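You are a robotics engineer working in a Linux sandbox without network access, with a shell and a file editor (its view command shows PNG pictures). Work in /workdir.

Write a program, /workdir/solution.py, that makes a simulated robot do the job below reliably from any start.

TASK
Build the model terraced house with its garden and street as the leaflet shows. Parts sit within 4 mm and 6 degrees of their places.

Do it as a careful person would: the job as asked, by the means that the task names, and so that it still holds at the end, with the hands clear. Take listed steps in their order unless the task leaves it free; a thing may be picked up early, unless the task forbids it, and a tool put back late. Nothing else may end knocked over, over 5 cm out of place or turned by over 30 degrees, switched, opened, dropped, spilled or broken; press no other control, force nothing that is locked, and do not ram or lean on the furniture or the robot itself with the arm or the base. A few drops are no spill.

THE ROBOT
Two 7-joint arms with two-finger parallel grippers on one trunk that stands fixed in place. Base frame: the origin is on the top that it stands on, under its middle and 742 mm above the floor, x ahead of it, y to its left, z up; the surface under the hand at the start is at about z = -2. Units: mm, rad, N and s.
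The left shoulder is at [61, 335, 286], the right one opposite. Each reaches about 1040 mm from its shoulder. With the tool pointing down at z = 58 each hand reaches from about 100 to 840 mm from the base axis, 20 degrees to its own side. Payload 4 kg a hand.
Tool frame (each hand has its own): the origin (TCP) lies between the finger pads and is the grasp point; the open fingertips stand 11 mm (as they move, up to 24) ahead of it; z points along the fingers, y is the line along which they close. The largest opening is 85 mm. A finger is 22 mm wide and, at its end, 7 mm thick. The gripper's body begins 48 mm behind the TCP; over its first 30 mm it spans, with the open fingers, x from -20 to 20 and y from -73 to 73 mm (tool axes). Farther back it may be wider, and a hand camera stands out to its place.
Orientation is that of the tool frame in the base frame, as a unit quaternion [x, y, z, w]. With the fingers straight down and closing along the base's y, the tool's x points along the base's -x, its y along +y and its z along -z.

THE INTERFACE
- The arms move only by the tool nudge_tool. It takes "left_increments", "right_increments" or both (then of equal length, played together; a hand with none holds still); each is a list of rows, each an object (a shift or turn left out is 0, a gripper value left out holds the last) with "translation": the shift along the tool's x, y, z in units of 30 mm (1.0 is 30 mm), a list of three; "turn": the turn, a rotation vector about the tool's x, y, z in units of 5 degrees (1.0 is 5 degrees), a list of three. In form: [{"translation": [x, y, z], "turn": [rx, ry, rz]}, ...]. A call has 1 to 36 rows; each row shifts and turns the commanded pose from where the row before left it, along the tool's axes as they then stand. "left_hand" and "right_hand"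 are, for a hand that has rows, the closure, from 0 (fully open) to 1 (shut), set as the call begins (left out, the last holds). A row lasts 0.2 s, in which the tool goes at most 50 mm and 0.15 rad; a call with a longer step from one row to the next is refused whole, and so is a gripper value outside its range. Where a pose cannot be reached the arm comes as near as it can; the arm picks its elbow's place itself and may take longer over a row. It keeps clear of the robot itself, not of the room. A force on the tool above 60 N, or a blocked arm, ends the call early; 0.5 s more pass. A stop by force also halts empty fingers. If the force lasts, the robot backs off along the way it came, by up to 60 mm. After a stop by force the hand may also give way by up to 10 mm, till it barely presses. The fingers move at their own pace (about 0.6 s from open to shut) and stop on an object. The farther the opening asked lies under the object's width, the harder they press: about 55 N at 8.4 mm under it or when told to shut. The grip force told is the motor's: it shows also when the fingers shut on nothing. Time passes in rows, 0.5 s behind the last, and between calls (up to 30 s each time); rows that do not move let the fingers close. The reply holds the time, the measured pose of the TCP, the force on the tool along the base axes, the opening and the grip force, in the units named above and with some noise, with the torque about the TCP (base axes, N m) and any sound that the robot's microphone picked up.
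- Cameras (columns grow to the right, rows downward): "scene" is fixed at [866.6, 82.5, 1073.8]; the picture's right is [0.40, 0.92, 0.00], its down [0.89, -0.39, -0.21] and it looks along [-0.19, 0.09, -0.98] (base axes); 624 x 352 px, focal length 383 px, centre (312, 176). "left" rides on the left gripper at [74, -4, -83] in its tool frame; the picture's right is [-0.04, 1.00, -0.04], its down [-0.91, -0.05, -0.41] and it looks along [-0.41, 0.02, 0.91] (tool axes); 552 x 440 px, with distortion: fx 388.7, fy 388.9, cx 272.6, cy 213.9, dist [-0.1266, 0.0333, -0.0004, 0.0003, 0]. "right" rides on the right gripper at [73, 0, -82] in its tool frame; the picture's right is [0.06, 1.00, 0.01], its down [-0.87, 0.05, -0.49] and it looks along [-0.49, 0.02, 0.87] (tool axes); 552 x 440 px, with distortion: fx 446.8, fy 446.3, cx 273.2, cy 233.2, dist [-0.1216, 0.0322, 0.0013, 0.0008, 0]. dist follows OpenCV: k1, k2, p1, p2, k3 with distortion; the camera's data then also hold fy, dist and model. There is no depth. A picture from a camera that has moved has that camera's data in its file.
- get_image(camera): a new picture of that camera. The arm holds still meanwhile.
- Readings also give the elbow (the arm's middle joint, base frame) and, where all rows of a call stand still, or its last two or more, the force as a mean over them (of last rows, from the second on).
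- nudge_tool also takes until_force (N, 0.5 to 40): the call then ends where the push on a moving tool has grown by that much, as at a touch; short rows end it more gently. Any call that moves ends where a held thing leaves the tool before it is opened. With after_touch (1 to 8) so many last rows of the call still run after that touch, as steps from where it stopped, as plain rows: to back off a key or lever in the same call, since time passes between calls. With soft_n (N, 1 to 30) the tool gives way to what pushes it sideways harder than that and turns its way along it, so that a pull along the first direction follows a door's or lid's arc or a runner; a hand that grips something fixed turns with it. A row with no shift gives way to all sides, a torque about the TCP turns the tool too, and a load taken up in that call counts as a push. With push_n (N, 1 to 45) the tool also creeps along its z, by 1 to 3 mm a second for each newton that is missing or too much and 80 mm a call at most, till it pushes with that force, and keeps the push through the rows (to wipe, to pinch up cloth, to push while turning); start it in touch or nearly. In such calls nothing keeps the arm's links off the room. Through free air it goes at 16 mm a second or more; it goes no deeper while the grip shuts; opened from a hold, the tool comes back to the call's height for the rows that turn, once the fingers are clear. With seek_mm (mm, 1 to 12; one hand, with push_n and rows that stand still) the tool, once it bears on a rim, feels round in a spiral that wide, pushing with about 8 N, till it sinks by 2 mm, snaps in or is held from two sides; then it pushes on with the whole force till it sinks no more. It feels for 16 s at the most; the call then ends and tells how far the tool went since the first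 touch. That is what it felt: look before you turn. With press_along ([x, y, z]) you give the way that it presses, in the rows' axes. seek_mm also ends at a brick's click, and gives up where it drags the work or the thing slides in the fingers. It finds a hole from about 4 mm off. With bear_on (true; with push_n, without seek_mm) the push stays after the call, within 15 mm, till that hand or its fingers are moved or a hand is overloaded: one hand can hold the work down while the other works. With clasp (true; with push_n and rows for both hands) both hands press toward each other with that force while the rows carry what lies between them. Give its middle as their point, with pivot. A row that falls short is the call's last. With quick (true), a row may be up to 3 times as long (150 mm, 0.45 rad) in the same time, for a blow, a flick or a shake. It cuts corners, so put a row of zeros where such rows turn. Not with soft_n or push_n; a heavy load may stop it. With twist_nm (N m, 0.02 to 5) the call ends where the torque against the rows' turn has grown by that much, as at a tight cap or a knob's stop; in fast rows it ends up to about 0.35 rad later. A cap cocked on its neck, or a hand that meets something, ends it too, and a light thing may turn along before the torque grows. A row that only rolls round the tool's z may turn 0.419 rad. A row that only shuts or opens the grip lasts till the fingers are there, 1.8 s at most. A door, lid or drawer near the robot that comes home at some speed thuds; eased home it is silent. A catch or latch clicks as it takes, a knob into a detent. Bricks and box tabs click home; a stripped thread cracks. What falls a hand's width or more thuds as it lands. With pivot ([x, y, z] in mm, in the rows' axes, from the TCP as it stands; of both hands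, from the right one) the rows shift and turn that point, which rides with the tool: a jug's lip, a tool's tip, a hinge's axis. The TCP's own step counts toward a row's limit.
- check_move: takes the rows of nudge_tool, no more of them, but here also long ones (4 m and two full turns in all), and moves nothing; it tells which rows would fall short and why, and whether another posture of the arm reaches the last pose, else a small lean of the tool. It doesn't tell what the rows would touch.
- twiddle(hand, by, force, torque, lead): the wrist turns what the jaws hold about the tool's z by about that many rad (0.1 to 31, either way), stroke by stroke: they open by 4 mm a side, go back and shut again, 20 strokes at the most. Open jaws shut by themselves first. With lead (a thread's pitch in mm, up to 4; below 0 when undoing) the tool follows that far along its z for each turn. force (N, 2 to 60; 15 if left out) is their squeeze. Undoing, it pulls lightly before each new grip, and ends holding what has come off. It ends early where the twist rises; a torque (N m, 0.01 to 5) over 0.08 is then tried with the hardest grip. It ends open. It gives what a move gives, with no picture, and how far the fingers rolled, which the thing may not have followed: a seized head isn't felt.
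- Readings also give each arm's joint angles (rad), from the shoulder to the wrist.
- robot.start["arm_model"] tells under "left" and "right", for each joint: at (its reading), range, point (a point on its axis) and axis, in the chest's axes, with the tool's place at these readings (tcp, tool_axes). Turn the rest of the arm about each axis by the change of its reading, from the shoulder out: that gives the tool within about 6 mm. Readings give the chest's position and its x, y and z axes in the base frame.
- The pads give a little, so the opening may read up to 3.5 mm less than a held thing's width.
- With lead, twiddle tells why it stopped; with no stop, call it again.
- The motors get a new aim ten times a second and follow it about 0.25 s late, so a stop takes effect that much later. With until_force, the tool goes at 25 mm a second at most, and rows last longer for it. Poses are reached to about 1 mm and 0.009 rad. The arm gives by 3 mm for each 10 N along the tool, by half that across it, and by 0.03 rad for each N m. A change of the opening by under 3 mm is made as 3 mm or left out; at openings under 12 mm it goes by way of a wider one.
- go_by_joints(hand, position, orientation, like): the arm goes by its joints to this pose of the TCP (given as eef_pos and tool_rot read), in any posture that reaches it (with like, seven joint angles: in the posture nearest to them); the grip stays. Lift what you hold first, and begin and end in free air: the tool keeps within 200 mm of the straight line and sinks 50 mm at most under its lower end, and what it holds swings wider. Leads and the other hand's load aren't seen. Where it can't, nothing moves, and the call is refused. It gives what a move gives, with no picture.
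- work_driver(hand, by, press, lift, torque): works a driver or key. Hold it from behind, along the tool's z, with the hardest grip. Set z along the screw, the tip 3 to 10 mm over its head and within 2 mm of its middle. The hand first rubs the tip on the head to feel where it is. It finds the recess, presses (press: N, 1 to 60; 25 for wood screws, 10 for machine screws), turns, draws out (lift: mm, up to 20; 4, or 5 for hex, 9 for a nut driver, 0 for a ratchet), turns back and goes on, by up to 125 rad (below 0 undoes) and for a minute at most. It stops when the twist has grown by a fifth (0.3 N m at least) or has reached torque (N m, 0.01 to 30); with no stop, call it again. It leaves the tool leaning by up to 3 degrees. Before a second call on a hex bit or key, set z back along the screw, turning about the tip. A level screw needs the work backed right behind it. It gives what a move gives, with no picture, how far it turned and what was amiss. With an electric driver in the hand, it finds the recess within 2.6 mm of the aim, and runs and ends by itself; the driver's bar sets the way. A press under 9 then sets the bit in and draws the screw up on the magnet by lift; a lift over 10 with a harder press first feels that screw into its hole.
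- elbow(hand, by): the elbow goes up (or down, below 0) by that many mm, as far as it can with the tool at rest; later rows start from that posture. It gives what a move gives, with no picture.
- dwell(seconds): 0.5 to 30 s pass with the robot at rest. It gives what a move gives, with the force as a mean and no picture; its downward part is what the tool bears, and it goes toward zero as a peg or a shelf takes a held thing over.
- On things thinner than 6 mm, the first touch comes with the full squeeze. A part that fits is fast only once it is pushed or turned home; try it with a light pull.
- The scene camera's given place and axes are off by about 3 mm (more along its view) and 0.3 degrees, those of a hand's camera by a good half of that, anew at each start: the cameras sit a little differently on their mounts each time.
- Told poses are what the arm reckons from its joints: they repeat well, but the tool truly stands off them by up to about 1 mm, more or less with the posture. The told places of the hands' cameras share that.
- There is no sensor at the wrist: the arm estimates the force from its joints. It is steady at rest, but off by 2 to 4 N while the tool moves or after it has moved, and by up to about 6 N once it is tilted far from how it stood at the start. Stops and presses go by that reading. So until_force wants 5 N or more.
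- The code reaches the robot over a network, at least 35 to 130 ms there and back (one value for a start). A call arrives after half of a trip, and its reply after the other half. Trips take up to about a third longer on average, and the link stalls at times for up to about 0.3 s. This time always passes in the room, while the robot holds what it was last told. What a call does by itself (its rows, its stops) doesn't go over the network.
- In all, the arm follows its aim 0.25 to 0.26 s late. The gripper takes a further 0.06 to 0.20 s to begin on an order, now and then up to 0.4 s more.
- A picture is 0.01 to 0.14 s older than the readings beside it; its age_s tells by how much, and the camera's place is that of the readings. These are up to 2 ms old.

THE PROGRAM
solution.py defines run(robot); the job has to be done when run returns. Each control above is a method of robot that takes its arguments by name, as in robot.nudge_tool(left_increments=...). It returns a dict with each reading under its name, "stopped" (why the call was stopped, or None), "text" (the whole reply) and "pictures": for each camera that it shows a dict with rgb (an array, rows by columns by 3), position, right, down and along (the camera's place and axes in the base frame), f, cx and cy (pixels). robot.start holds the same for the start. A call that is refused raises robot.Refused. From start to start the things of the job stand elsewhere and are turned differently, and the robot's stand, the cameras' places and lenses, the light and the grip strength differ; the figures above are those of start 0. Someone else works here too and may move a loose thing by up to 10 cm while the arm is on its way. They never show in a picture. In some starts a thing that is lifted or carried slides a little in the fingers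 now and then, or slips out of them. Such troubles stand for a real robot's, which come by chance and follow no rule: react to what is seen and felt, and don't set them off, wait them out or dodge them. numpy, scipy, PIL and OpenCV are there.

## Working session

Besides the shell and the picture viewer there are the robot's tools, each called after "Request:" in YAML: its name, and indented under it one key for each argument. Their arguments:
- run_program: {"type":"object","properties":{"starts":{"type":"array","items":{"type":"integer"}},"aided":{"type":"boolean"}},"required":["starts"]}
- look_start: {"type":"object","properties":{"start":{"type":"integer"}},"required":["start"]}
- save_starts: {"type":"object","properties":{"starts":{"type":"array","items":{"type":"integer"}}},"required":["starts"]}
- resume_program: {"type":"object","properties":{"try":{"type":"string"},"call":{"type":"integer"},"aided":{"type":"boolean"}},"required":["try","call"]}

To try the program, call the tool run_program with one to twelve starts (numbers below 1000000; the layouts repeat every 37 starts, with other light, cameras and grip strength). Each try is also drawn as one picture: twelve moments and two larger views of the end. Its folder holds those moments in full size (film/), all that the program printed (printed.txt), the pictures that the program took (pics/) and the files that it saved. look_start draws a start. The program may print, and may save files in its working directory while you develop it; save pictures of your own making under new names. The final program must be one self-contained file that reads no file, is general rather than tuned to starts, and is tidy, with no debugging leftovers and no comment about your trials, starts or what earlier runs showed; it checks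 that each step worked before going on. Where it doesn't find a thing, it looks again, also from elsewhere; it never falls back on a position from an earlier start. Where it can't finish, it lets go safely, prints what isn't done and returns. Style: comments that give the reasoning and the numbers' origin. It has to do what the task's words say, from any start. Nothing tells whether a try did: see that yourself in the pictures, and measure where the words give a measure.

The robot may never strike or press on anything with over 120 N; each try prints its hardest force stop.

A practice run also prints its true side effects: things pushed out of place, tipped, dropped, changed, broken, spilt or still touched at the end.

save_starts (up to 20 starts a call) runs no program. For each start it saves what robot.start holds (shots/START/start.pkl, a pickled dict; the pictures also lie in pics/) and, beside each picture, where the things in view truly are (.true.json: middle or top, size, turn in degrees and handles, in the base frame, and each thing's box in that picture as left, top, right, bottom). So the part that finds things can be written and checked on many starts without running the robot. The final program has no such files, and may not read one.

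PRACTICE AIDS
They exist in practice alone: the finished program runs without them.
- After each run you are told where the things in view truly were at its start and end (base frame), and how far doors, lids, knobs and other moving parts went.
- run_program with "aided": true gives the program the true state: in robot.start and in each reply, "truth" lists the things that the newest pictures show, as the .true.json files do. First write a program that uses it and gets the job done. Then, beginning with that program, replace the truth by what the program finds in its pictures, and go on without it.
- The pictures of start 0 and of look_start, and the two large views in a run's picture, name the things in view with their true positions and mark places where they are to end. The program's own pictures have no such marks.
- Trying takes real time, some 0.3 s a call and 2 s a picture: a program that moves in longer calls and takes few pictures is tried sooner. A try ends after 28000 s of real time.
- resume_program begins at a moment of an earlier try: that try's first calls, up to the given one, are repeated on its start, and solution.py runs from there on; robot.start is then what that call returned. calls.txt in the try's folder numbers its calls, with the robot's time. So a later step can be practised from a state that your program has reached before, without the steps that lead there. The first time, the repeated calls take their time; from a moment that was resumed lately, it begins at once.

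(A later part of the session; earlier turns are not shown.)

```bash
cd /workdir && wc -l src/*.py && python3 st.py '025*' && grep MISHAP runs/025_*/log.txt
```

```text
    84 src/01_geom.py
   367 src/02_shapes.py
   219 src/03_vision.py
   179 src/04_search.py
   344 src/05_arms.py
   295 src/06_finder.py
   185 src/07_grips.py
   217 src/08_handling.py
   317 src/09_build.py
  2207 totalTraceback (most recent call last):
  File "/workdir/st.py", line 15, in <module>
    s=S[(k,name)]; m=np.array(cur['m']); s['tries'].append(len(cur['off'])); s['left'].append(cur['left'][-1]); s['host'].append((m[:,2]+m[:,3]).min()); s['part'].append(m[:,1].min()); s['h'].append(cur['h'][-1])
                                                                                              ~~~~~~~~~~~^^^^
IndexError: list index out of range
```

```bash
cd /workdir && grep MISHAP runs/025_*/log.txt | cut -c1-200; cat st.py sm.py rg.sh
```

```text
runs/025_start13/log.txt:[219 346s] MISHAP the yard wall has slipped out
runs/025_start13/log.txt:[335 516s] MISHAP the fingers did not get a proper hold of the yard wall
runs/025_start13/log.txt:[397 596s] MISHAP the yard wall is not where it was
runs/025_start13/log.txt:[499 747s] MISHAP the fingers did not get a proper hold of the yard wall
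runs/025_start14/log.txt:[151 235s] MISHAP the plain wall has slipped out
runs/025_start14/log.txt:[257 380s] MISHAP the door wall has slipped out
runs/025_start14/log.txt:[392 573s] MISHAP the path is not where it was
runs/025_start14/log.txt:[606 897s] MISHAP the plain wall has slipped out
runs/025_start14/log.txt:[851 1261s] MISHAP the pot is not where it was
runs/025_start14/log.txt:[1027 1526s] MISHAP the railing has slipped out
runs/025_start17/log.txt:[246 407s] MISHAP the path is not where it was
runs/025_start19/log.txt:[231 358s] MISHAP the plain wall has slipped out
runs/025_start19/log.txt:[535 847s] MISHAP the plain wall has slipped out
runs/025_start19/log.txt:[599 932s] MISHAP the fingers did not get a proper hold of the plain wall
runs/025_start19/log.txt:[662 1012s] MISHAP the fingers did not get a proper hold of the plain wall
runs/025_start19/log.txt:[725 1093s] MISHAP the fingers did not get a proper hold of the plain wall
runs/025_start19/log.txt:[788 1172s] MISHAP the fingers did not get a proper hold of the plain wall
runs/025_start19/log.txt:[852 1255s] MISHAP the fingers did not get a proper hold of the plain wall
runs/025_start19/log.txt:[916 1337s] MISHAP the fingers did not get a proper hold of the plain wall
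runs/025_start19/log.txt:[979 1416s] MISHAP the fingers did not get a proper hold of the plain wall
runs/025_start21/log.txt:[671 1133s] MISHAP the railing has slipped out
runs/025_start21/log.txt:[872 1394s] MISHAP the railing does not go in
runs/025_start21/log.txt:[951 1513s] MISHAP the railing has slipped out
# python3 st.py 'RUN*' : per-step statistics over runs
import glob,re,sys,numpy as np
from collections import defaultdict
S=defaultdict(lambda:defaultdict(list))
for f in sorted(sum((glob.glob(f'runs/{a}/log.txt') for a in sys.argv[1:]),[])):
    k=0; name=None; cur=defaultdict(list)
    for l in open(f):
        if '== ' in l: name=l.split('== ')[1].strip()
        if not name: continue
        if ' measure ' in l: cur['m'].append(list(map(float,l.split(' m [')[1].strip(' ]\n').split())))
        if ' off ' in l: cur['off'].append(1)
        if ' lower ' in l: cur['left'].append(float(l.split('left ')[1].split()[0]))
        if ' hover ' in l: cur['h'].append(float(l.split('hover ')[1].split()[1]))
        if ' in place ' in l and cur['m']:
            s=S[(k,name)]; m=np.array(cur['m']); s['tries'].append(len(cur['off'])); s['left'].append(cur['left'][-1]); s['host'].append((m[:,2]+m[:,3]).min()); s['part'].append(m[:,1].min()); s['h'].append(cur['h'][-1])
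            s['ip'].append(float(re.search(r'in place [a-z ]+ \d+ ([\d.]+)',l)[1])); k+=s['ip'][-1]>0.45; cur=defaultdict(list)
for (k,n),s in sorted(S.items()): print(k,n[:9],'tries',''.join(str(min(t,9)) for t in s['tries']),'left %.1f..%.1f'%(min(s['left']),max(s['left'])),*[f'{a} {min(s[a]):.2f}/{np.median(s[a]):.2f}' for a in ('h','host','part','ip')])
# python3 sm.py RUN... : one line a step
import sys,re,glob
num=lambda s:[float(x) for x in re.findall(r'-?\d+\.?\d*(?:e-?\d+)?',s)]
for run in sys.argv[1:]:
  for d in sorted(glob.glob(f'/workdir/runs/{run}')):
    print('#',d.split('/')[-1]); out=''
    for l in open(d+'/log.txt'):
        m=re.match(r'\[(\d+) (\d+)s\] *(.*)',l)
        if not m: continue
        c,t,l=m.groups()
        if l.startswith('=='):
            print(out); out=f'{c} {l[3:].replace(" wall","W")}:'; first=True
        elif l.startswith('review'): out+=' rv%s%.1f'%('' if l.split()[1] in out else l.split()[1],num(l)[1])
        elif l.startswith('plan'): n=num(l); out+=' %s w%d c%.1f/%.1f'%(l.split()[1][0].upper(),n[3],n[7],n[8])
        elif l.startswith('hover'): n=num(l); out+=' hv%.1f(%.1f)'%(n[1],(n[2]**2+n[3]**2)**.5)
        elif l.startswith('measure'):
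            n=num(l); out+=' M%s'%(int(n[0]) if first else ''); first=False; last='(%.1f,%.1f,%.1f;%.0f° %d/%d %d/%d)'%(*n[1:4],sum(x*x for x in n[4:7])**.5,*[round(10*x) for x in n[-4:]])
        elif l.startswith('off'): out+=last
        elif l.startswith('lower'): out+=' lo%.1f'%num(l)[1]
        elif l.startswith('in place'): n=num(l); out+=' ip%.2f'%n[1]
        elif l.startswith(('MISHAP','restage','handover','DOUBT')): out+=' '+l[:50]
        elif l.startswith('find') and out: out+=' F%s'%(num(l) or [0])[-1]
    print(out)
#!/bin/bash
# ./rg.sh RUN FROM TO [exclude-regex]: log lines of a range of calls
awk -F'[][ ]' -v a=$2 -v b=$3 '$2>=a && $2<=b' /workdir/runs/$1/log.txt | grep -v -E "${4:-zzzz}" | tr -s ' ' | sed 's/\[ /[/g; s/ \]/]/g; s/ [0-9]*s\]/]/; s/array//g' | cut -c1-215
```

```bash
cd /workdir && cat src/07_grips.py src/08_handling.py
```

```text
# ---------------------------------------------------------------------------------------------
# Choosing grips
# ---------------------------------------------------------------------------------------------

def wall_pinches(half):
    return [(Y, box(half, 2, (0, WALL_HEIGHT))), (Z, box(half, 2, (0, WALL_HEIGHT)))]


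# Where a part can be pinched: the line along which the fingers close, and the block between them.
PINCHES = {
    **{name: wall_pinches(66.4) for name in LONG_WALLS},
    "plain wall": wall_pinches(46.4),
    "roof": [(Y, box(18, 3, (49.5, 62.5)))],
    "bay window": [(X, box(24, (0, 12), (0, 46))), (Y, box(15, 12, (0, 46)))],
    "bay roof": [(X, box(26, (0, 5), (0, 11))), (Y, box(17, (-14, 12), (0, 11)))],
    "path": [(axis, box(13, 21, (0, 10))) for axis in (X, Y)],
    "stack": [(axis, box(11, 20, (0, 24))) for axis in (X, Y)],
    "railing": [(axis, box(34, 6, (0, 12.7))) for axis in (X, Y)],
    "pot": [(Y, box(3, 7.3, (0, 19))), (Z, box(6, 6, (0, 19)))],
    "pillar box": [(Y, box(3, 10.2, (24, 40)))],
    "tree": [(Y, box(4, 14.7, (31, 49)))],
    "lamp": [(Y, box(4, 7.3, (0, 13))), (Y, box(2.5, 2.8, (20, 60))), (Y, box(2, 8.3, (66, 80)))],
}


def deepest(tool, low, high):
    """For each axis, how far along the tool's z the fingertips may go to stay a millimetre within a box."""
    along = tool[:3, 2]
    room = np.where(along > 0, high - tool[:3, 3], tool[:3, 3] - low) - 1.1 - PAD_HALF_WIDTH * np.abs(tool[:3, 0])
    return np.where(np.abs(along) > 0.4, room / np.maximum(np.abs(along), 0.4), np.inf)


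def askew(wall, tool, poor):
    """Kin of a grip on a wall's top edge and foot, for a wall that has fallen awkwardly: friction holds it even
    if the pads are askew to it by some 20 degrees, or reach only part way down the edges."""
    for skew, shallower in itertools.product(np.arange(-20, 21, 5) * DEG, (0, 1, 2.2)):
        sunk = np.sign(tool[1, 2]) * (wall.middle[2] * abs(np.sin(skew)) - shallower) * Y
        yield (pose(wall.middle, skew * X) @ pose(sunk - wall.middle) @ tool,
               (wall.high - wall.low) @ (0, abs(np.sin(skew)), np.cos(skew)), poor + 4 * abs(skew) + 0.6 * shallower ** 2)


@lru_cache(maxsize=None)
def grips(name, scale):
    """All grips on a part: the tool's poses in the part's frame, the openings and how poor each is."""
    found, shape = [], model(name, scale)
    shares = np.array([0.15, 0.3] if name in ROUND else [0.15, 0.3, 0.5, 0.7, 0.85, 0.95])
    for axis, block in PINCHES[name]:
        low, high = block.min(0) * scale, block.max(0) * scale
        width, counts = (high - low) @ axis, np.where(axis, 1, np.ceil(high - low)).astype(int)
        face = low + (high - low) * (np.indices(counts).reshape(3, -1).T + 0.5) / counts    # a point a square mm
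        angles = [0] if name in ROUND and axis[2] else np.arange(0, 360, 5) * DEG
        for angle, share in itertools.product(angles, np.r_[0, shares, -shares]):
            along = rotate(pose(turn=angle * axis), Y if axis[2] else -Z)
            axes = frame((low + high) / 2, np.cross(axis, along), axis, along)
            across, _, deep = apply(inv(axes), face).T
            aside = (across.max() + PAD_HALF_WIDTH - 3) * share
            axes, under = axes @ pose(aside * X), np.abs(across - aside) < PAD_HALF_WIDTH
            first, last = deep[under].min() - 0.5, deep[under].max() + 0.5
            # The tips stop short of the face that the part would rest on; leaning, of either such face.
            floor, either = deepest(axes, low, high)[np.abs(along).argmax()], deepest(axes, shape.low, shape.high).min()
            for tip in {*np.minimum(floor, first + np.array([20, 15, 11])), *np.minimum((last, either), first + 20)}:
                touched = face[under & (deep < tip)]
                if len(touched) >= min(len(face) / 4, 50 - 22 * axis[2]):
                    lever = length((touched.mean(0) - shape.middle)[:2])
                    poor = 60 / len(touched) + (lever / 30) ** 2 + abs(aside) / 200 + 0.12 * (tip > floor - 1)
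                    tool = axes @ pose((tip - fingertip(width)) * Z)
                    found.append((tool, width, poor))
                    if name.endswith("wall") and axis[2] and round(angle / DEG) % 15 == 0 and abs(along[1]) > 0.7:
                        found += askew(shape, tool, poor)
    found += [(tool @ pose(turn=np.pi * Z), width, poor) for tool, width, poor in found if name in ONE_WAY]
    return tuple(np.array(column) for column in zip(*found))


def symmetries(name):
    return poses(np.zeros(3), np.outer(np.arange(0, 2 * np.pi - 0.01, period(name) or 20 * DEG), Z))


def backed(tool, distance):
    return tool @ pose(-distance * Z)


class Stance(NamedTuple):
    """One way to hold a part: the tool's pose, the part's pose in it, and the opening for the approach."""
    cost: float
    tool: np.ndarray = None
    hold: np.ndarray = None
    width: float = 0.0
    opening: float = 0.0


class Access:
    """The ways in which a hand can come to a part at one pose, hold it and lift it by `rise`. The fingertips
    may reach `under` mm below it."""

    def __init__(self, part, scale, others, rise, under):
        self.part, self.rise, self.floor = part, rise, part.corners[:, 2].min() - under
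        self.others = [other for other in others if length(other.middle - part.middle) < other.shape.radius + 450]
        self.grips, self.widths, self.poorness = grips(part.name, scale)
        self.tools = part.pose @ symmetries(part.name) @ self.grips[:, None]
        self.rough, self.crowding, self.strain = map(lru_cache(None), (self.rough, self.crowding, self.strain))

    def shun(self, tools):
        """Makes grips the poorer, the more their attitude is like that of these; the later ones count more."""
        for count, tool in enumerate(tools, 1):
            unlike = ((self.grips - tool)[:, :3, :3] ** 2).sum((1, 2))
            self.poorness = self.poorness + 0.5 * count * np.exp(-unlike / (0.05 * count))
        return self

    def rough(self, arm):
        """For each grip and each way round, the cost of leaning, stretching and reaching to the other arm's side."""
        lean = np.arccos(np.clip(-self.tools[..., 2, 2], -1, 1)) / DEG
        stretch = np.maximum(arm.stretch(backed(self.tools, 50)), arm.stretch(raised(self.tools, self.rise)))
        across = np.maximum(-self.tools[..., 1, 3] * np.sign(arm.shoulder[1]), 0)
        slopes, widths = np.abs(self.tools[..., 2, :3]), self.widths[:, None]
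        tips = (self.tools[..., 2, 3] - PAD_HALF_WIDTH * slopes[..., 0] - (widths / 2 + 7) * slopes[..., 1]
                - fingertip(widths) * slopes[..., 2])
        steady = slopes[..., 1] < (0.2 if self.part.name in ROUND else 1)    # on a round part the pads close level
        return np.where((lean < 62) & (stretch < -3) & (tips > self.floor) & steady,
                        (lean / 50) ** 2 + (np.maximum(stretch + 40, 0) / 60) ** 2 + (across / 300) ** 4, np.inf)

    def crowding(self, grip, way):
        """The cost of what crowds the hand as it comes and goes, and the opening to come with."""
        tool, width, best = self.tools[grip, way], self.widths[grip], (np.inf, 0.0)
        shut = Thing("hand", hand_shape(round(width + 1)), tool)
        if shut.gap(self.others, 1) < 0.7 or shut.gap([self.part], 0) < -0.3:
            return best
        lifted = 7.0
        for height in np.linspace(5, self.rise, int(self.rise / 12) + 1) if self.rise else ():
            lifted = shut.at(raised(tool, height)).gap(self.others, lifted)
        for spare in (16, 8) if lifted > 1.5 else ():
            opening, gap = min(width + spare, WIDEST), lifted
            for distance in (5, 15, 30, 45):
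                gap = Thing("hand", hand_shape(round(opening)), backed(tool, distance)).gap(self.others, gap)
            if gap > 1.5:
                best = min(best, (((7 - gap) / 4) ** 2 + (16 - spare) / 50, opening))
        return (best[0] + self.hidden(tool), best[1]) if best[1] else best

    def hidden(self, tool):
        """The share of the part that other things hide from the hand's camera."""
        spots = apply(self.part.pose, self.part.shape.spots[:40])
        alone, among = (in_sight(apply(tool, CAMERA), spots, self.part, others).sum() for others in ([], self.others))
        return 1 - among / max(alone, 1)

    def strain(self, arm, grip, way):
        tool = self.tools[grip, way]
        return arm.strain([backed(tool, 50), raised(tool, self.rise), tool], self.others)

    def stance(self, arm, grip, limit=np.inf):
        """The best way round for this arm and grip, if it costs under the limit."""
        best, rough = Stance(limit), self.rough(arm)[grip]
        for way in np.argsort(rough):
            if rough[way] >= best.cost - 0.03:
                break
            crowding, opening = self.crowding(grip, way)
            if rough[way] + crowding < best.cost:
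                cost = rough[way] + crowding + self.strain(arm, grip, way)
                if cost < best.cost:
                    best = Stance(cost, self.tools[grip, way], inv(self.grips[grip]), self.widths[grip], opening)
        return best if best.cost < limit else Stance(np.inf)


class Plan(NamedTuple):
    cost: float
    arm: Arm
    stances: list


def best_grip(arms, *accesses, least=np.inf):
    """The arm, and its stances with one grip, that serve all these accesses best; or None."""
    poorness, best = accesses[0].poorness, None
    bounds = np.array([poorness + sum(access.rough(arm).min(1) for access in accesses) for arm in arms])
    for tried, (side, grip) in enumerate(zip(*np.unravel_index(np.argsort(bounds, axis=None), bounds.shape))):
        if bounds[side, grip] >= least - min(0.1 + 0.01 * tried, 0.4):    # good enough
            break
        cost, stances = poorness[grip], []
        for access in accesses:
            stances.append(access.stance(arms[side], grip, least - cost))
            cost += stances[-1].cost
            if cost >= least:
                break
        else:
            best, least = Plan(cost, arms[side], stances), cost
    return best


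# ---------------------------------------------------------------------------------------------
# Picking parts up and putting them down
# ---------------------------------------------------------------------------------------------

class Handler(Table):
    """Gets a part into a hand, however it lies, with a grip that will do for its place."""

    LIFT = 30.0                                          # mm straight up, which clears the mat's fittings

    def __init__(self, robot):
        super().__init__(robot)
        self.part = self.last_grip = None                # the part being worked on, and the grip chosen for it
        self.failed_grips = []                           # in this step; a new attempt prefers others

    def access(self, part, where, rise, also=(), under=0.0):
        if part.at(where).fallen:                        # it may lie on the mat's bars, or be held in the air
            under = 17 if rise else np.inf
        return Access(part.at(where), self.scale, [*self.obstacles(part), *also], rise, under).shun(self.failed_grips)

    def sight(self, arm, part, stance, standoff, play):
        """Brings the open hand close to a part, and makes sure of the part's pose from there, within the play.
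        Returns the tool's pose for the grip."""
        self.set_width(arm, min(stance.opening + 25, WIDEST))      # wider at first, to see past the fingers
        self.go(arm, backed(stance.tool, standoff))
        self.move(arm, [arm.pose])
        view, others, expected = self.picture(arm), self.obstacles(part), stance.tool @ stance.hold
        seen = part.at(expected)
        play.members = [seen]
        search(seen, [view], others, play, (BROAD, SOFT, SOFT), 80)
        fit([seen], [view], [play], others, (4, 3, 2))
        match = likelihood(seen, [view], others) / usual_match(part.name)
        # A part that has been nudged along its edges still matches fairly well where it was, but better elsewhere.
        rival = part.at(expected)
        nudged = search(rival, [view], others, Play([], pose(rival.middle), (4, 4, 0), (0, 0, 2)), (BROAD, SOFT, SOFT), 200)
        nudged = nudged / usual_match(part.name) > match + 0.15 and not near(rival.pose, seen.pose, 3, 12)
        log("  hover", view.n, round(match, 2), "NUDGED" * int(nudged), seen.middle - part.at(expected).middle, turn_between(expected, seen.pose) / DEG)
        snap(self, [view], [part], seen.pose)  # DEV
        if match < 0.45 or nudged or not near(seen.pose, expected, 3.5 * play.spread[0], 12):
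            raise Mishap(f"the {part.name} is not where it was")
        part.pose = seen.pose
        self.set_width(arm, stance.opening)
        return seen.pose @ inv(stance.hold)

    def grip(self, arm, part, stance, tool):
        """Brings the fingers gently round a part, and shuts them on it."""
        way_in = line(arm.pose, backed(tool, 25), 5) + line(backed(tool, 25), tool, 4)
        self.move(arm, way_in + [tool], until_force=8)
        if near(arm.pose, tool, 2.5, 2):
            tips = arm.hand(tool, stance.width).corners
            clear = (tips - self.on_ground(tips))[:, 2].min()
            if clear < 2:
                # A flat part leaves no height to spare, so the ground is felt for. The tips swing down as they shut.
                swing = arm.hand(tool).corners[:, 2].min() - tips[:, 2].min()
                if self.move(arm, line(arm.pose, raised(arm.pose, -clear - swing - 4), 1.3), until_force=6):
                    log("  ground", round(arm.pose[2, 3] - (tool[2, 3] - clear - swing), 2))
                    tool = raised(tool, arm.pose[2, 3] + swing + 0.5 - tool[2, 3])
                self.move(arm, [raised(arm.pose, tool[2, 3] - arm.pose[2, 3] + extra) for extra in (2.5, 1.3, 0, 0)])
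            # This gives the full squeeze; fingers that miss the part stop before they drag anything along.
            self.set_width(arm, stance.width - 10)
            log("  shut", arm.width, round(stance.width, 1), (arm.pose - tool)[:3, 3])
            # The opening may read up to 3.5 mm less than the width held.
            if max(stance.width - 3.5, 1.5) < arm.width < stance.width + 2:
                arm.load, arm.source, arm.grip, arm.hold = part, part.pose, stance.hold, stance.hold
                return
            self.set_width(arm, stance.opening)
        self.move(arm, line(arm.pose, backed(arm.pose, 45), 10))
        raise Mishap(f"the fingers did not get a proper hold of the {part.name}")

    def take(self, arm, part, stance):
        """Grips a part that stands or lies free, and lifts it clear of the ground."""
        self.part, self.last_grip = part, inv(stance.hold)
        inside = fingertip(stance.opening) - apply(stance.hold, part.shape.corners)[:, 2].min()
        tool = self.sight(arm, part, stance, min(inside, 45) + 20, Play([], pose(part.middle), (1.3, 1.3, 0), (0, 0, 1)))
        self.grip(arm, part, stance, tool)
        unstuck = raised(arm.pose, 6)
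        self.move(arm, line(arm.pose, unstuck, 2) + line(unstuck, raised(arm.pose, self.LIFT), 6))

    def let_go(self, arm, opening):
        """Opens the fingers and draws them off the part."""
        part = arm.unload()
        self.set_width(arm, opening)
        self.move(arm, line(arm.pose, backed(arm.pose, 45), 10))
        return part

    def lower(self, arm, target):
        """Lowers the load straight down till it bears: slowly at first, and again where it is due to.
        Returns how far above the target it then is."""
        start, goal = arm.pose, target @ inv(arm.hold)
        drop = start[2, 3] - goal[2, 3]
        depths = [0.0]
        while depths[-1] < drop + 4:
            depths.append(depths[-1] + (3.5 if 7 < depths[-1] < drop - 12 else 1.2))
        before = arm.force  # DEV
        for first in range(1, len(depths), 12):          # each call steers back onto the line
            stretch = [raised(start, -depth) for depth in depths[first:first + 12]]
            # A touch just as a call ends shows only in the height.
            if self.move(arm, stretch, until_force=6) or arm.pose[2, 3] > stretch[-1][2, 3] + 1.5:
                break
        log("  lower", round(drop, 1), "left", round(arm.pose[2, 3] - goal[2, 3], 1), arm.force - before, (arm.pose - start)[:2, 3])
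        return arm.pose[2, 3] - goal[2, 3]

    def stages(self, part, attitude, shunned=0):
        """Poses for a part in this attitude, at various headings, on free spots of the mat: within easy reach,
        and away from a point to be shunned."""
        span = 2 * np.pi if part.at(attitude).fallen else period(part.name) or 0.1
        ways = poses(np.zeros(3), np.outer(np.arange(0, span, np.pi / 4), Z)) @ spun(part.shape, attitude, 0, 1)
        ways = sorted(pose(-self.plot.pose[:3, 3]) @ self.plot.pose @ ways, key=lambda way: round(way[0, 2], 1))
        spots = apply(self.mat.pose, lattice(*(self.mat.shape.high[:2] - 45), 20))
        taken = np.vstack([apply(other.pose, other.shape.cage[::3]) for other in self.obstacles(part)])
        taken, spots = KDTree(taken[taken[:, 2] > self.mat.pose[2, 3] + 3, :2]), spots[self.past_rim(spots, self.plot) > 0]
        stages = poses(spots, np.zeros(3))[:, None] @ ways
        outline = stages[..., None, :2, :] @ np.insert(part.shape.cage[::8], 3, 1, axis=1)[..., None]
        room = taken.query(outline[..., 0])[0].min(-1)
        stretch = np.min([length(spots - arm.shoulder) for arm in self.arms], axis=0)
        cost = stretch / 4 + length(spots - self.plot.middle) / 8 - 1.5 * np.minimum(room.max(1), 70)
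        cost[(room.max(1) < 15) | (length(spots - shunned) < 130)] = np.inf
        for _ in range(6):
            best = cost.argmin()
            if np.isfinite(cost[best]):
                yield from (stage for stage in stages[best, room[best] >= 15] if self.free(part.at(stage), part))
            cost[length(spots - spots[best]) < 60] = np.inf

    def put_aside(self, arm):
        """Stands the load on a free spot or, failing that, puts it back where it was."""
        opening = min(arm.width + 10, WIDEST)
        for spot in [stage @ way for stage in self.stages(arm.load, np.eye(4)) for way in symmetries(arm.load.name)] + [arm.source]:
            tool = spot @ inv(arm.hold)
            if arm.hand(raised(tool, 3), opening).gap(self.obstacles(), 1) >= 1 and self.travel(arm, raised(tool, 20)):
                self.lower(arm, spot)
                self.let_go(arm, opening)
                return
        raise Mishap(f"there is no room to put the {arm.load.name} down")

    def empty_hands(self):
        """Puts down whatever is held, and takes the arms to rest."""
        for arm in self.arms:
            self.clear_away()
            if arm.load:
                self.put_aside(arm)
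        self.clear_away()

    def shift(self, part, stage, plan):
        """Moves a loose part to another spot."""
        _, arm, (up, down) = plan
        log(" shift", part.name, stage[:3, 3], stage[:3, 2], arm.side)
        self.take(arm, part, up)
        self.go(arm, raised(down.tool, 20))
        self.lower(arm, down.tool @ down.hold)
        self.let_go(arm, down.opening).pose = stage

    def restage(self, part, placing, least):
        """Sets a part on a free spot, so turned that one grip takes it from there to its place. A fallen part is
        left lying if that will do, since it might fall again. Says whether there is such a spot."""
        picking, standing = self.access(part, part.pose, self.LIFT), list(self.stages(part, np.eye(4)))
        options = [(stage, 0, [placing]) for stage in standing]
        if part.fallen:
            lying = list(self.stages(part, part.pose))
            # To stand a narrow part up the fingers have to reach past its foot, so it is let go 4 mm above the mat.
            upright = [self.access(part, raised(stage, 4), self.LIFT, under=4) for stage in standing[:8]]
            options = [(stage, 0, [placing]) for stage in lying] + options + [(stage, 4, [placing]) for stage in standing]
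            # Failing that, it is laid where it can be stood up next, or at least somewhere else.
            options += [(stage, 0, upright) for stage in lying]
            options += [(stage, 0, []) for stage in lying if not near(stage, part.pose, 100, 360)]
        for stage, height, onward in options if best_grip(self.arms, picking) else ():
            staging = self.access(part, raised(stage, height), self.LIFT, under=height)
            if not onward or any(best_grip(self.arms, access, staging, least=least) for access in onward):
                plan = best_grip(self.arms, picking, staging)
                if plan:
                    self.shift(part, stage, plan)
                    return True
        return False

    def make_room(self, part):
        """Stands the nearest loose thing that crowds a part on a free spot. Says whether there is such a thing."""
        for other in sorted(self.loose(), key=lambda other: other.gap([part], 50)):
            if other is not part and other.gap([part], 50) < 50:
                picking = self.access(other, other.pose, self.LIFT)
                for stage in self.stages(other, other.pose if other.fallen else np.eye(4), part.middle):
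                    plan = best_grip(self.arms, picking, self.access(other, stage, self.LIFT))
                    if plan:
                        self.shift(other, stage, plan)
                        return True
        return False

    def hand_over(self, part, placing):
        """Picks a lying part up with one hand, and passes it to the other. Returns that arm and its stance at
        the place, or None where the part has no room for two hands."""
        picking, options = self.access(part, part.pose, self.LIFT), []
        for (taker, giver), aside in itertools.product((self.arms, self.arms[::-1]), (0, -9, 9)):
            # They meet high between the arms, with the part's top toward the taker and its upper side toward the giver.
            toward = [np.sign(arm.shoulder[1]) * Y + Z for arm in (taker, giver)]
            turn = Rotation.align_vectors(toward, [Z, part.pose[2, :3] + 0.01 * Y], [1, 0.001])[0].as_rotvec()
            meeting = pose((520, 0, 300), turn) @ pose(-part.shape.middle)
            kept_free = Shape([(box(19, 25, (0, 150)) + part.shape.middle + aside * X, "black")])
            giving = best_grip([giver], picking, self.access(part, meeting, 0, [Thing("hand", kept_free, meeting)]))
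            if giving:
                hand = giver.hand(giving.stances[1].tool, giving.stances[1].opening)
                # The two arms' reckonings differ by up to 4 mm.
                either = [hand.at(pose(error * meeting[:3, 0]) @ hand.pose) for error in (-5, 5)]
                taking = best_grip([taker], placing, self.access(part, meeting, 0, either))
                options += [(giving, taking)] * bool(taking)
        if not options:
            return None
        giving, taking = min(options, key=lambda plans: plans[0].cost + plans[1].cost)
        (_, giver, (up, give)), (_, taker, (down, take)) = giving, taking
        log(" handover", giver.side, round(giving.cost, 2), round(taking.cost, 2), inv(up.hold)[:3, 3], inv(take.hold)[:3, 3], take.tool[:3, 2])
        self.take(giver, part, up)
        self.park(taker)
        self.go(giver, give.tool)
        play = Play([], pose(part.at(take.tool @ take.hold).middle - take.tool[:3, 3]) @ take.tool, (2.5, 2.5, 1), (3, 1, 1))
        self.grip(taker, part, take, self.sight(taker, part, take, 70, play))
        self.let_go(giver, give.opening)
        self.move(taker, line(taker.pose, backed(taker.pose, 50), 15))
        self.park(giver)
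        return taker, down
```

```bash
cd /workdir && cat src/09_build.py
```

```text
# ---------------------------------------------------------------------------------------------
# The build
# ---------------------------------------------------------------------------------------------

class Place(NamedTuple):
    """Where a part goes on the plot or the roof, and the top of the grooves or pegs that take it."""
    name: str
    position: tuple
    entry: float
    host: str = "plot"
    heading: float = 0.0


def storey(height, front, back):
    return [*[Place("plain wall", (side * HALF_FRONT, HOUSE_Y, height), POST_TOP, heading=np.pi / 2) for side in (1, -1)],
            Place(front, (0, HOUSE_Y - HALF_SIDE, height), POST_TOP), Place(back, (0, HOUSE_Y + HALF_SIDE, height), POST_TOP)]


# The leaflet's steps 2 to 10. Of step 3 the path comes first, while there is room beside it.
LEAFLET = [
    *storey(0, "door wall", "yard wall"),
    Place("path", (*PATH, 0), SHORT_PEG),
    Place("bay window", (*BAY, 0), LONG_PEG),
    Place("bay roof", (*BAY, 46), LONG_PEG),
    *storey(WALL_HEIGHT, "window wall", "window wall"),
    Place("roof", (0, HOUSE_Y, POST_TOP - PLUG), POST_TOP),
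    Place("stack", (CHIMNEY_X, 0, CHIMNEY_Z), CHIMNEY_PEG, "roof"),
    *[Place("pot", (CHIMNEY_X, side, CHIMNEY_Z + 24), CHIMNEY_PEG, "roof") for side in (-11, 11)],
    *[Place("railing", (*where, 0), SHORT_PEG) for where in RAILINGS],
    Place("tree", (*TREE, 0), SHORT_PEG),
    Place("pillar box", (*PILLAR_BOX, 0), SHORT_PEG),
    Place("lamp", (*LAMP, 0), SHORT_PEG),
]


class Builder(Handler):
    """Fetches the parts and puts them in their places."""

    HOVER, POISE = 18.0, 3.0                             # mm over the pegs or grooves for the first and last look
    IN_PLACE = 0.45                                      # of the usual match; the house's shade lowers it to 0.7
    # Offsets (mm) to try in turn, in rounds with a new side view each. Grooves and holes take a part that is
    # 0.8 mm off. The first figure is along the camera's line of sight, where a measure is least sure.
    NUDGES = ([(0, 0), (0, 0), (1.3, 0), (-1.3, 0)],
              [(0, 0), (0, 1.1), (0, -1.1), (2.6, 0), (-2.6, 0)],
              [(0, 0), (1.3, 1.2), (-1.3, -1.2), (1.3, -1.2), (-1.3, 1.2), (0, 2.2), (0, -2.2)])

    def __init__(self, robot):
        super().__init__(robot)
        self.tried_sights = []                           # in this step; a new attempt prefers others

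    def host(self, place):
        return next(thing for thing in self.things if thing.name == place.host)

    def goal(self, place):
        return self.host(place).pose @ pose(np.array(place.position) * self.scale, place.heading * Z)

    def depth(self, place):
        """How far a part goes down its pegs or grooves."""
        return (place.entry - place.position[2]) * self.scale

    # --- Measuring a part against its place ---

    def watch(self, arm, tools, focus):
        """Brings the other hand's camera to where it sees the load and the focus points from the side, clear of
        this arm at all of these poses."""
        watcher, target, things = self.other(arm), focus.mean(0), self.obstacles()
        postures = arm.follow(arm.joints, tools) or [arm.joints] * len(tools)
        pieces = [piece for tool, joints in zip(tools, postures) for piece in arm.body(tool, joints)]
        part, own_sight, options = pieces[3], unit(target - (tools[0] @ arm.mount)[:3, 3]), []
        points, steps = apply(part.pose, part.shape.points[:120]), rotate(part.pose, part.shape.steps[:120])
        for bearing, rise in itertools.product(np.arange(0, 360, 15) * DEG, np.array([22, 32, 42, 55]) * DEG):
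            out = np.cos(rise) * np.array([np.cos(bearing), np.sin(bearing), np.tan(rise)])
            seen = [in_sight(target + 300 * out, some, part, things + pieces[:3]) for some in (focus, points)]
            # The hand's own camera cannot tell a shift along its line of sight: this one is to see edges that do.
            telling = seen[1] * (unit(np.cross(steps, out)) @ own_sight) ** 2
            poor = -1.5 * seen[0].mean() - 7 * np.sqrt(telling.mean())
            poor += sum(0.7 * (out @ sight > 0.95) for sight in self.tried_sights)
            for distance, roll in itertools.product((210, 260, 320, 390), (0, 1, -1)):
                # The camera hangs upside down, which keeps the wrist high.
                post = watcher.looking(target + distance * out, target, roll * np.cross(out, Z) - Z)
                if watcher.stretch(post) < -15:
                    low = max(self.CEILING - watcher.hand(post, WIDEST).corners[:, 2].min(), 0)
                    options.append((poor + distance / 250 + rise / 2 + 0.15 * abs(roll) + low / 80, out, post))
        for cost, out, post in sorted(options, key=lambda option: option[0]):
            hand = watcher.hand(post)
            if (hand.gap(things, 30) >= 30 and hand.gap(pieces, 50) >= 50 and watcher.strain([post], things) < 0.5
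                    and all(piece.gap(pieces, 50) >= 50 for piece in watcher.body(post, watcher.postures([post])[0]))
                    and self.travel(watcher, post)):
                log("  watch", round(cost, 2), (post @ watcher.mount)[:3, 3] - target)
                self.move(watcher, [watcher.pose])
                self.tried_sights.append(out)
                return
        dump(self, "watch", arm=arm.side, tools=tools, focus=focus)  # DEV
        raise Mishap(f"the other hand cannot get a view of the {part.name}")

    def carry_along(self, host, before):
        """Moves what is built on a host as the host has moved."""
        for part in [part for part, place in self.built.items() if place.host == host.name]:
            was, part.pose = part.pose, host.pose @ inv(before) @ part.pose
            self.carry_along(part, was)

    def align(self, view, host):
        """Shifts a view, by the few mm that the arms' reckonings differ, till it agrees on the host's pose."""
        seen, others = host.at(host.pose), [thing for thing in self.things if thing is not host]
        match = search(seen, [view], others, Play([], host.pose, 2.3, 0), CLOSING_IN, 100)
        view.pose = host.pose @ inv(seen.pose) @ view.pose
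        view.hands[0].pose = view.pose @ inv(view.arm.mount)
        return match

    def both_views(self, arm, host):
        """Views from this hand and the other. The host is put where this hand sees it."""
        own, side, before = self.picture(arm), self.picture(self.other(arm)), host.pose
        match = search(host, [own], self.things, Play([], pose(arm.pose[:3, 3]), (1.8, 1.8, 0), (0, 0, 0.4)), CLOSING_IN, 80)
        self.carry_along(host, before)
        hidden = 0.6 * (self.part.name == "roof")        # it fills this hand's picture, and shades the plot
        if match + self.align(side, host) < BOARD_FOUND * (1 - hidden):
            raise Mishap(f"the {host.name} is not where it was")
        return own, side

    def look_at_house(self):
        """Returns views from all round above the plot, and finds the plot again if it has been moved."""
        plot, before = self.plot, self.plot.pose
        views = self.look_round(plot.middle, 200)
        match = search(plot, views, self.things, Play([], plot.pose, (2, 2, 0.4), (0, 0, 0.5)), CLOSING_IN)
        log("  house", views[0].n, round(match, 2), (plot.pose - before)[:3, 3])
        if match < BOARD_FOUND:
            moved = self.find_large("plot", views, before[:3, 3] + plot.shape.low * Z, (130, 130), 6)
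            moved.pose = raised(squared(moved.pose), before[2, 3] - moved.pose[2, 3])
            if search(moved, views, [], Play([], moved.pose, (2, 2, 0), (0, 0, 0.5)), CLOSING_IN) > match:
                plot.pose = moved.pose
        self.carry_along(plot, before)
        return views

    def measure(self, arm, host, focus):
        """Finds how the load sits in the fingers and where its place is. Both are taken from the same two
        pictures, so that the cameras' and the arms' own errors cancel."""
        part, spot, pinch = arm.load, pose(focus.mean(0)), backed(arm.pose, 8 - fingertip(arm.width))
        part.pose, gripped = arm.pose @ arm.hold, arm.pose @ arm.grip
        was, first = gripped, host.pose  # DEV
        views = own, side = self.both_views(arm, host)
        # Flat pads let a part slide and pivot between them; only a round one can also tilt toward either.
        wobble, guesses, before = 0.7 * (part.name in ROUND), [], host.pose
        # Mostly a part sits as it was gripped. It is taken to have slid, downward or outward, only where that
        # matches clearly better.
        slides = [(mm * way, 1.6, handicap) for mm, handicap in ((4.5, 0.88), (11, 0.8)) for way in (-Z, arm.pose[:3, 2])]
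        for slide, spread, handicap in [(0 * Z, 0.7, 1.0), *slides]:
            guess = part.at(pose(slide) @ gripped)
            play = Play([part], pinch, (spread, 0.25, spread), (wobble, spread, wobble))
            search(guess, views, self.obstacles(), play, CLOSING_IN, 100)
            guesses.append((handicap * sum(likelihood(guess, [view], self.obstacles()) for view in views), guess, play))
        _, guess, play = max(guesses, key=lambda guess: guess[0])
        part.pose = guess.pose
        # The models' sizes are good to a quarter of a millimetre, which is too coarse to tell distances by.
        fit([part, host], views, [play, Play([part], part.pose, 0, 0, 0.25 / part.shape.radius),
                                  Play([host], spot, (1.5, 1.5, 0.4), (0, 0, 0.5)),
                                  Play([own], pinch, 0.2, 0.03), Play([side], spot, 1.0, 0.1)],
            self.things, (3, 2, 2, 1.5, 1.5), focus)
        part.pose = squared(part.pose)
        log("  measure", own.n, "part", (part.pose - was)[:3, 3], turn_between(was, part.pose) / DEG, "host", (host.pose - first)[:3, 3], round(turn_between(first, host.pose)[2] / DEG, 2), "side", apply(side.pose @ inv(side.arm.pose @ side.arm.mount), spot[:3, 3]) - spot[:3, 3], "g", np.array([g[0] for g in guesses]), "m", np.array([likelihood(t, [v], self.things) for t in (part, host) for v in views]))
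        arm.hold = inv(arm.pose) @ part.pose
        self.carry_along(host, before)
        snap(self, views, [part, host])  # DEV

    def confirm(self, place, part, views, least=IN_PLACE):
        """Books a part as built if the views show it in its place, and says whether they do."""
        trial = part.at(self.goal(place))
        search(trial, views, self.obstacles(part), Play([], pose(trial.middle), 0.8, 0.3), (SOFT, SOFT, SHARP), 60)
        log("  in place", part.name, views[0].n, round(self.judge(trial, views, part), 2), (trial.pose - self.goal(place))[:3, 3])
        snap(self, views, [part], trial.pose)  # DEV
        self.built.pop(part, None)
        if self.judge(trial, views, part) > least:
            self.built[part], part.pose = place, self.goal(place)
        return part in self.built

    # --- One step of the leaflet ---

    def seat(self, arm, place, stance, nudges):
        """Carries the load to its place, lines it up, and lowers it; where it bears too early, it tries again
        with each of the nudges to the side. Says whether the part went home."""
        part, host, depth = arm.load, self.host(place), self.depth(place)
        way_round = min(symmetries(part.name),
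                        key=lambda way: length(turn_between(self.goal(place) @ way, stance.tool @ stance.hold)))

        def target(height=0.0):
            return raised(self.goal(place) @ way_round, height)

        def tool(height):
            return target(height) @ inv(arm.hold)

        foot = part.shape.corners[part.shape.corners[:, 2] < 0.1]
        focus = np.vstack([apply(target(depth + gap), foot[::1 + len(foot) // 8]) for gap in (0.5, 4)])
        self.go(arm, tool(depth + self.HOVER))
        self.watch(arm, [tool(depth + 4), tool(depth + self.HOVER), tool(0)], focus)
        self.measure(arm, host, focus)
        # A part that has slid, or was gripped off its mark, brings the hand nearer to the house than planned.
        if any(arm.hand(tool(height)).gap(self.obstacles(), 0) < -0.5 for height in np.linspace(3, depth + self.POISE, 6)):
            raise Mishap(f"the {part.name} sits so in the fingers that the hand has no room")
        ahead = unit((focus.mean(0) - apply(arm.pose, CAMERA)) * (1, 1, 0))
        for forward, aside in nudges:
            for _ in range(3):                           # till two measurings in a row agree
                poised = tool(depth + self.POISE)
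                self.move(arm, line(arm.pose, poised, 5) + [poised], until_force=8)
                self.measure(arm, host, focus)
                if near(poised @ arm.hold, target(depth + self.POISE), 1.2, 1 + 40 / part.shape.radius):
                    break
            self.settle(arm, pose(forward * ahead + aside * np.cross(Z, ahead)) @ tool(depth + self.POISE))
            log("  off", (arm.pose @ arm.hold - target(depth + self.POISE))[:3, 3], turn_between(target(), arm.pose @ arm.hold) / DEG)
            short, before = self.lower(arm, target()), depth - 2
            while 3 < short < before - 2:                # it has gone in, and merely rubs
                short, before = self.lower(arm, target()), short
            if abs(short) < 3.3:
                return True
            self.move(arm, line(arm.pose, raised(arm.pose, depth + 8 - short), 5))
        return False

    def fetch(self, place):
        """Picks up the handiest part for a place. Returns the arm and its stance at the place."""
        for _ in range(5):
            parts = sorted((part for part in self.loose() if part.name == place.name),
                           key=lambda part: -part.corners[:, 2].max())    # of a heap, the top one first
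            if not parts:
                self.find_anywhere()
                raise Mishap(f"no {place.name} is to be found")
            placing = self.access(parts[0], self.goal(place), self.depth(place) + self.HOVER)
            ideal = best_grip(self.arms, placing)
            if not ideal:
                raise Unfinished(f"no hand gets at the place of the {place.name}")
            plans = {part: best_grip(self.arms, placing, self.access(part, part.pose, self.LIFT), least=ideal.cost + 3.5)
                     for part in parts}
            self.part = part = min(parts, key=lambda part: plans[part].cost if plans[part] else np.inf)
            if not self.review(plans[part].arm if plans[part] else self.nearer_arm(part.middle), part):
                self.clear_away()
            elif plans[part]:
                _, arm, (down, up) = plans[part]
                log(" plan", arm.side, part.middle, "w", round(up.width), "tip", apply(inv(up.hold), fingertip(up.width) * Z), "cost", round(up.cost, 2), round(down.cost, 2), "z", down.tool[:3, 2])
                self.take(arm, part, up)
                return arm, down
            else:
                passed = place.name.endswith("wall") and self.hand_over(part, placing)
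                if passed:
                    return passed
                if not (self.restage(part, placing, ideal.cost + 3) or self.make_room(part)):
                    raise Mishap(f"no hand can bring the {place.name} to its place")
                self.clear_away()
        raise Mishap(f"the {place.name} does not stay put")

    def attempt(self, place):
        """Fetches a part, seats it, lets it go and makes sure that it stays."""
        arm, stance = self.fetch(place)
        if not any(self.seat(arm, place, stance, nudges) for nudges in self.NUDGES):
            raise Mishap(f"the {place.name} does not go in")
        self.let_go(arm, stance.opening)
        if not self.confirm(place, self.part, self.both_views(arm, self.host(place))):
            raise Mishap(f"the {place.name} is not to be seen in its place")
        self.clear_away()

    def recover(self, place):
        """Takes stock after a mishap: finds again the plot, the part that it befell and whatever that has upset."""
        if self.part in self.loose():                    # it is not in mid-air, wherever it left the fingers
            self.part.pose = raised(self.part.pose, (self.on_ground(self.part.corners) - self.part.corners)[:, 2].max())
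        self.clear_away()
        views = self.look_at_house()
        if self.part in self.loose() and self.part.name == place.name and self.past_rim(self.part.middle, self.plot) < 0:
            self.confirm(place, self.part, views)
        self.empty_hands()
        if self.part in self.loose():
            self.review(self.nearer_arm(self.part.middle), self.part, lost=True)
            self.clear_away()

    def step(self, place, strayed=None):
        """Puts a part in its place, beginning afresh after each mishap. `strayed` is one that was there before."""
        self.part, self.failed_grips, self.tried_sights, trouble = strayed, [], [], None
        for _ in range(8):
            self.last_grip = None
            try:
                if trouble or strayed:
                    self.recover(place)
                log("==", place.name)
                dump(self, "step")  # DEV
                if self.part not in self.built:
                    self.attempt(place)
                return
            except (Mishap, self.robot.Refused) as mishap:
                log("MISHAP", mishap)
                trouble = mishap
                if self.last_grip is not None:
                    self.failed_grips.append(self.last_grip)
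        raise Unfinished(trouble)

    def inspect(self):
        """Looks the house over, and puts back what has come off its pegs."""
        views = self.look_at_house()
        for part, place in list(self.built.items()):
            # Each part has been seen in its place from close by, so a fainter match will do from up here.
            if max(self.share_shown(part, view) for view in views) > 0.6 and not self.confirm(place, part, views, 0.3):
                self.step(place, part)

    def build(self):
        try:
            self.survey()
            for place in LEAFLET:
                if place in self.built.values(): continue  # DEV
                self.step(place)
            self.inspect()
        except (Unfinished, self.robot.Refused) as trouble:
            left = ", ".join(place.name for place in LEAFLET if place not in self.built.values())
            print(f"Not finished: {trouble}. Not in place: {left}.")
            with contextlib.suppress(Mishap, self.robot.Refused):
                self.empty_hands()
        else:
            print("The house is built.")


def run(robot):
    Builder(robot).build()
```

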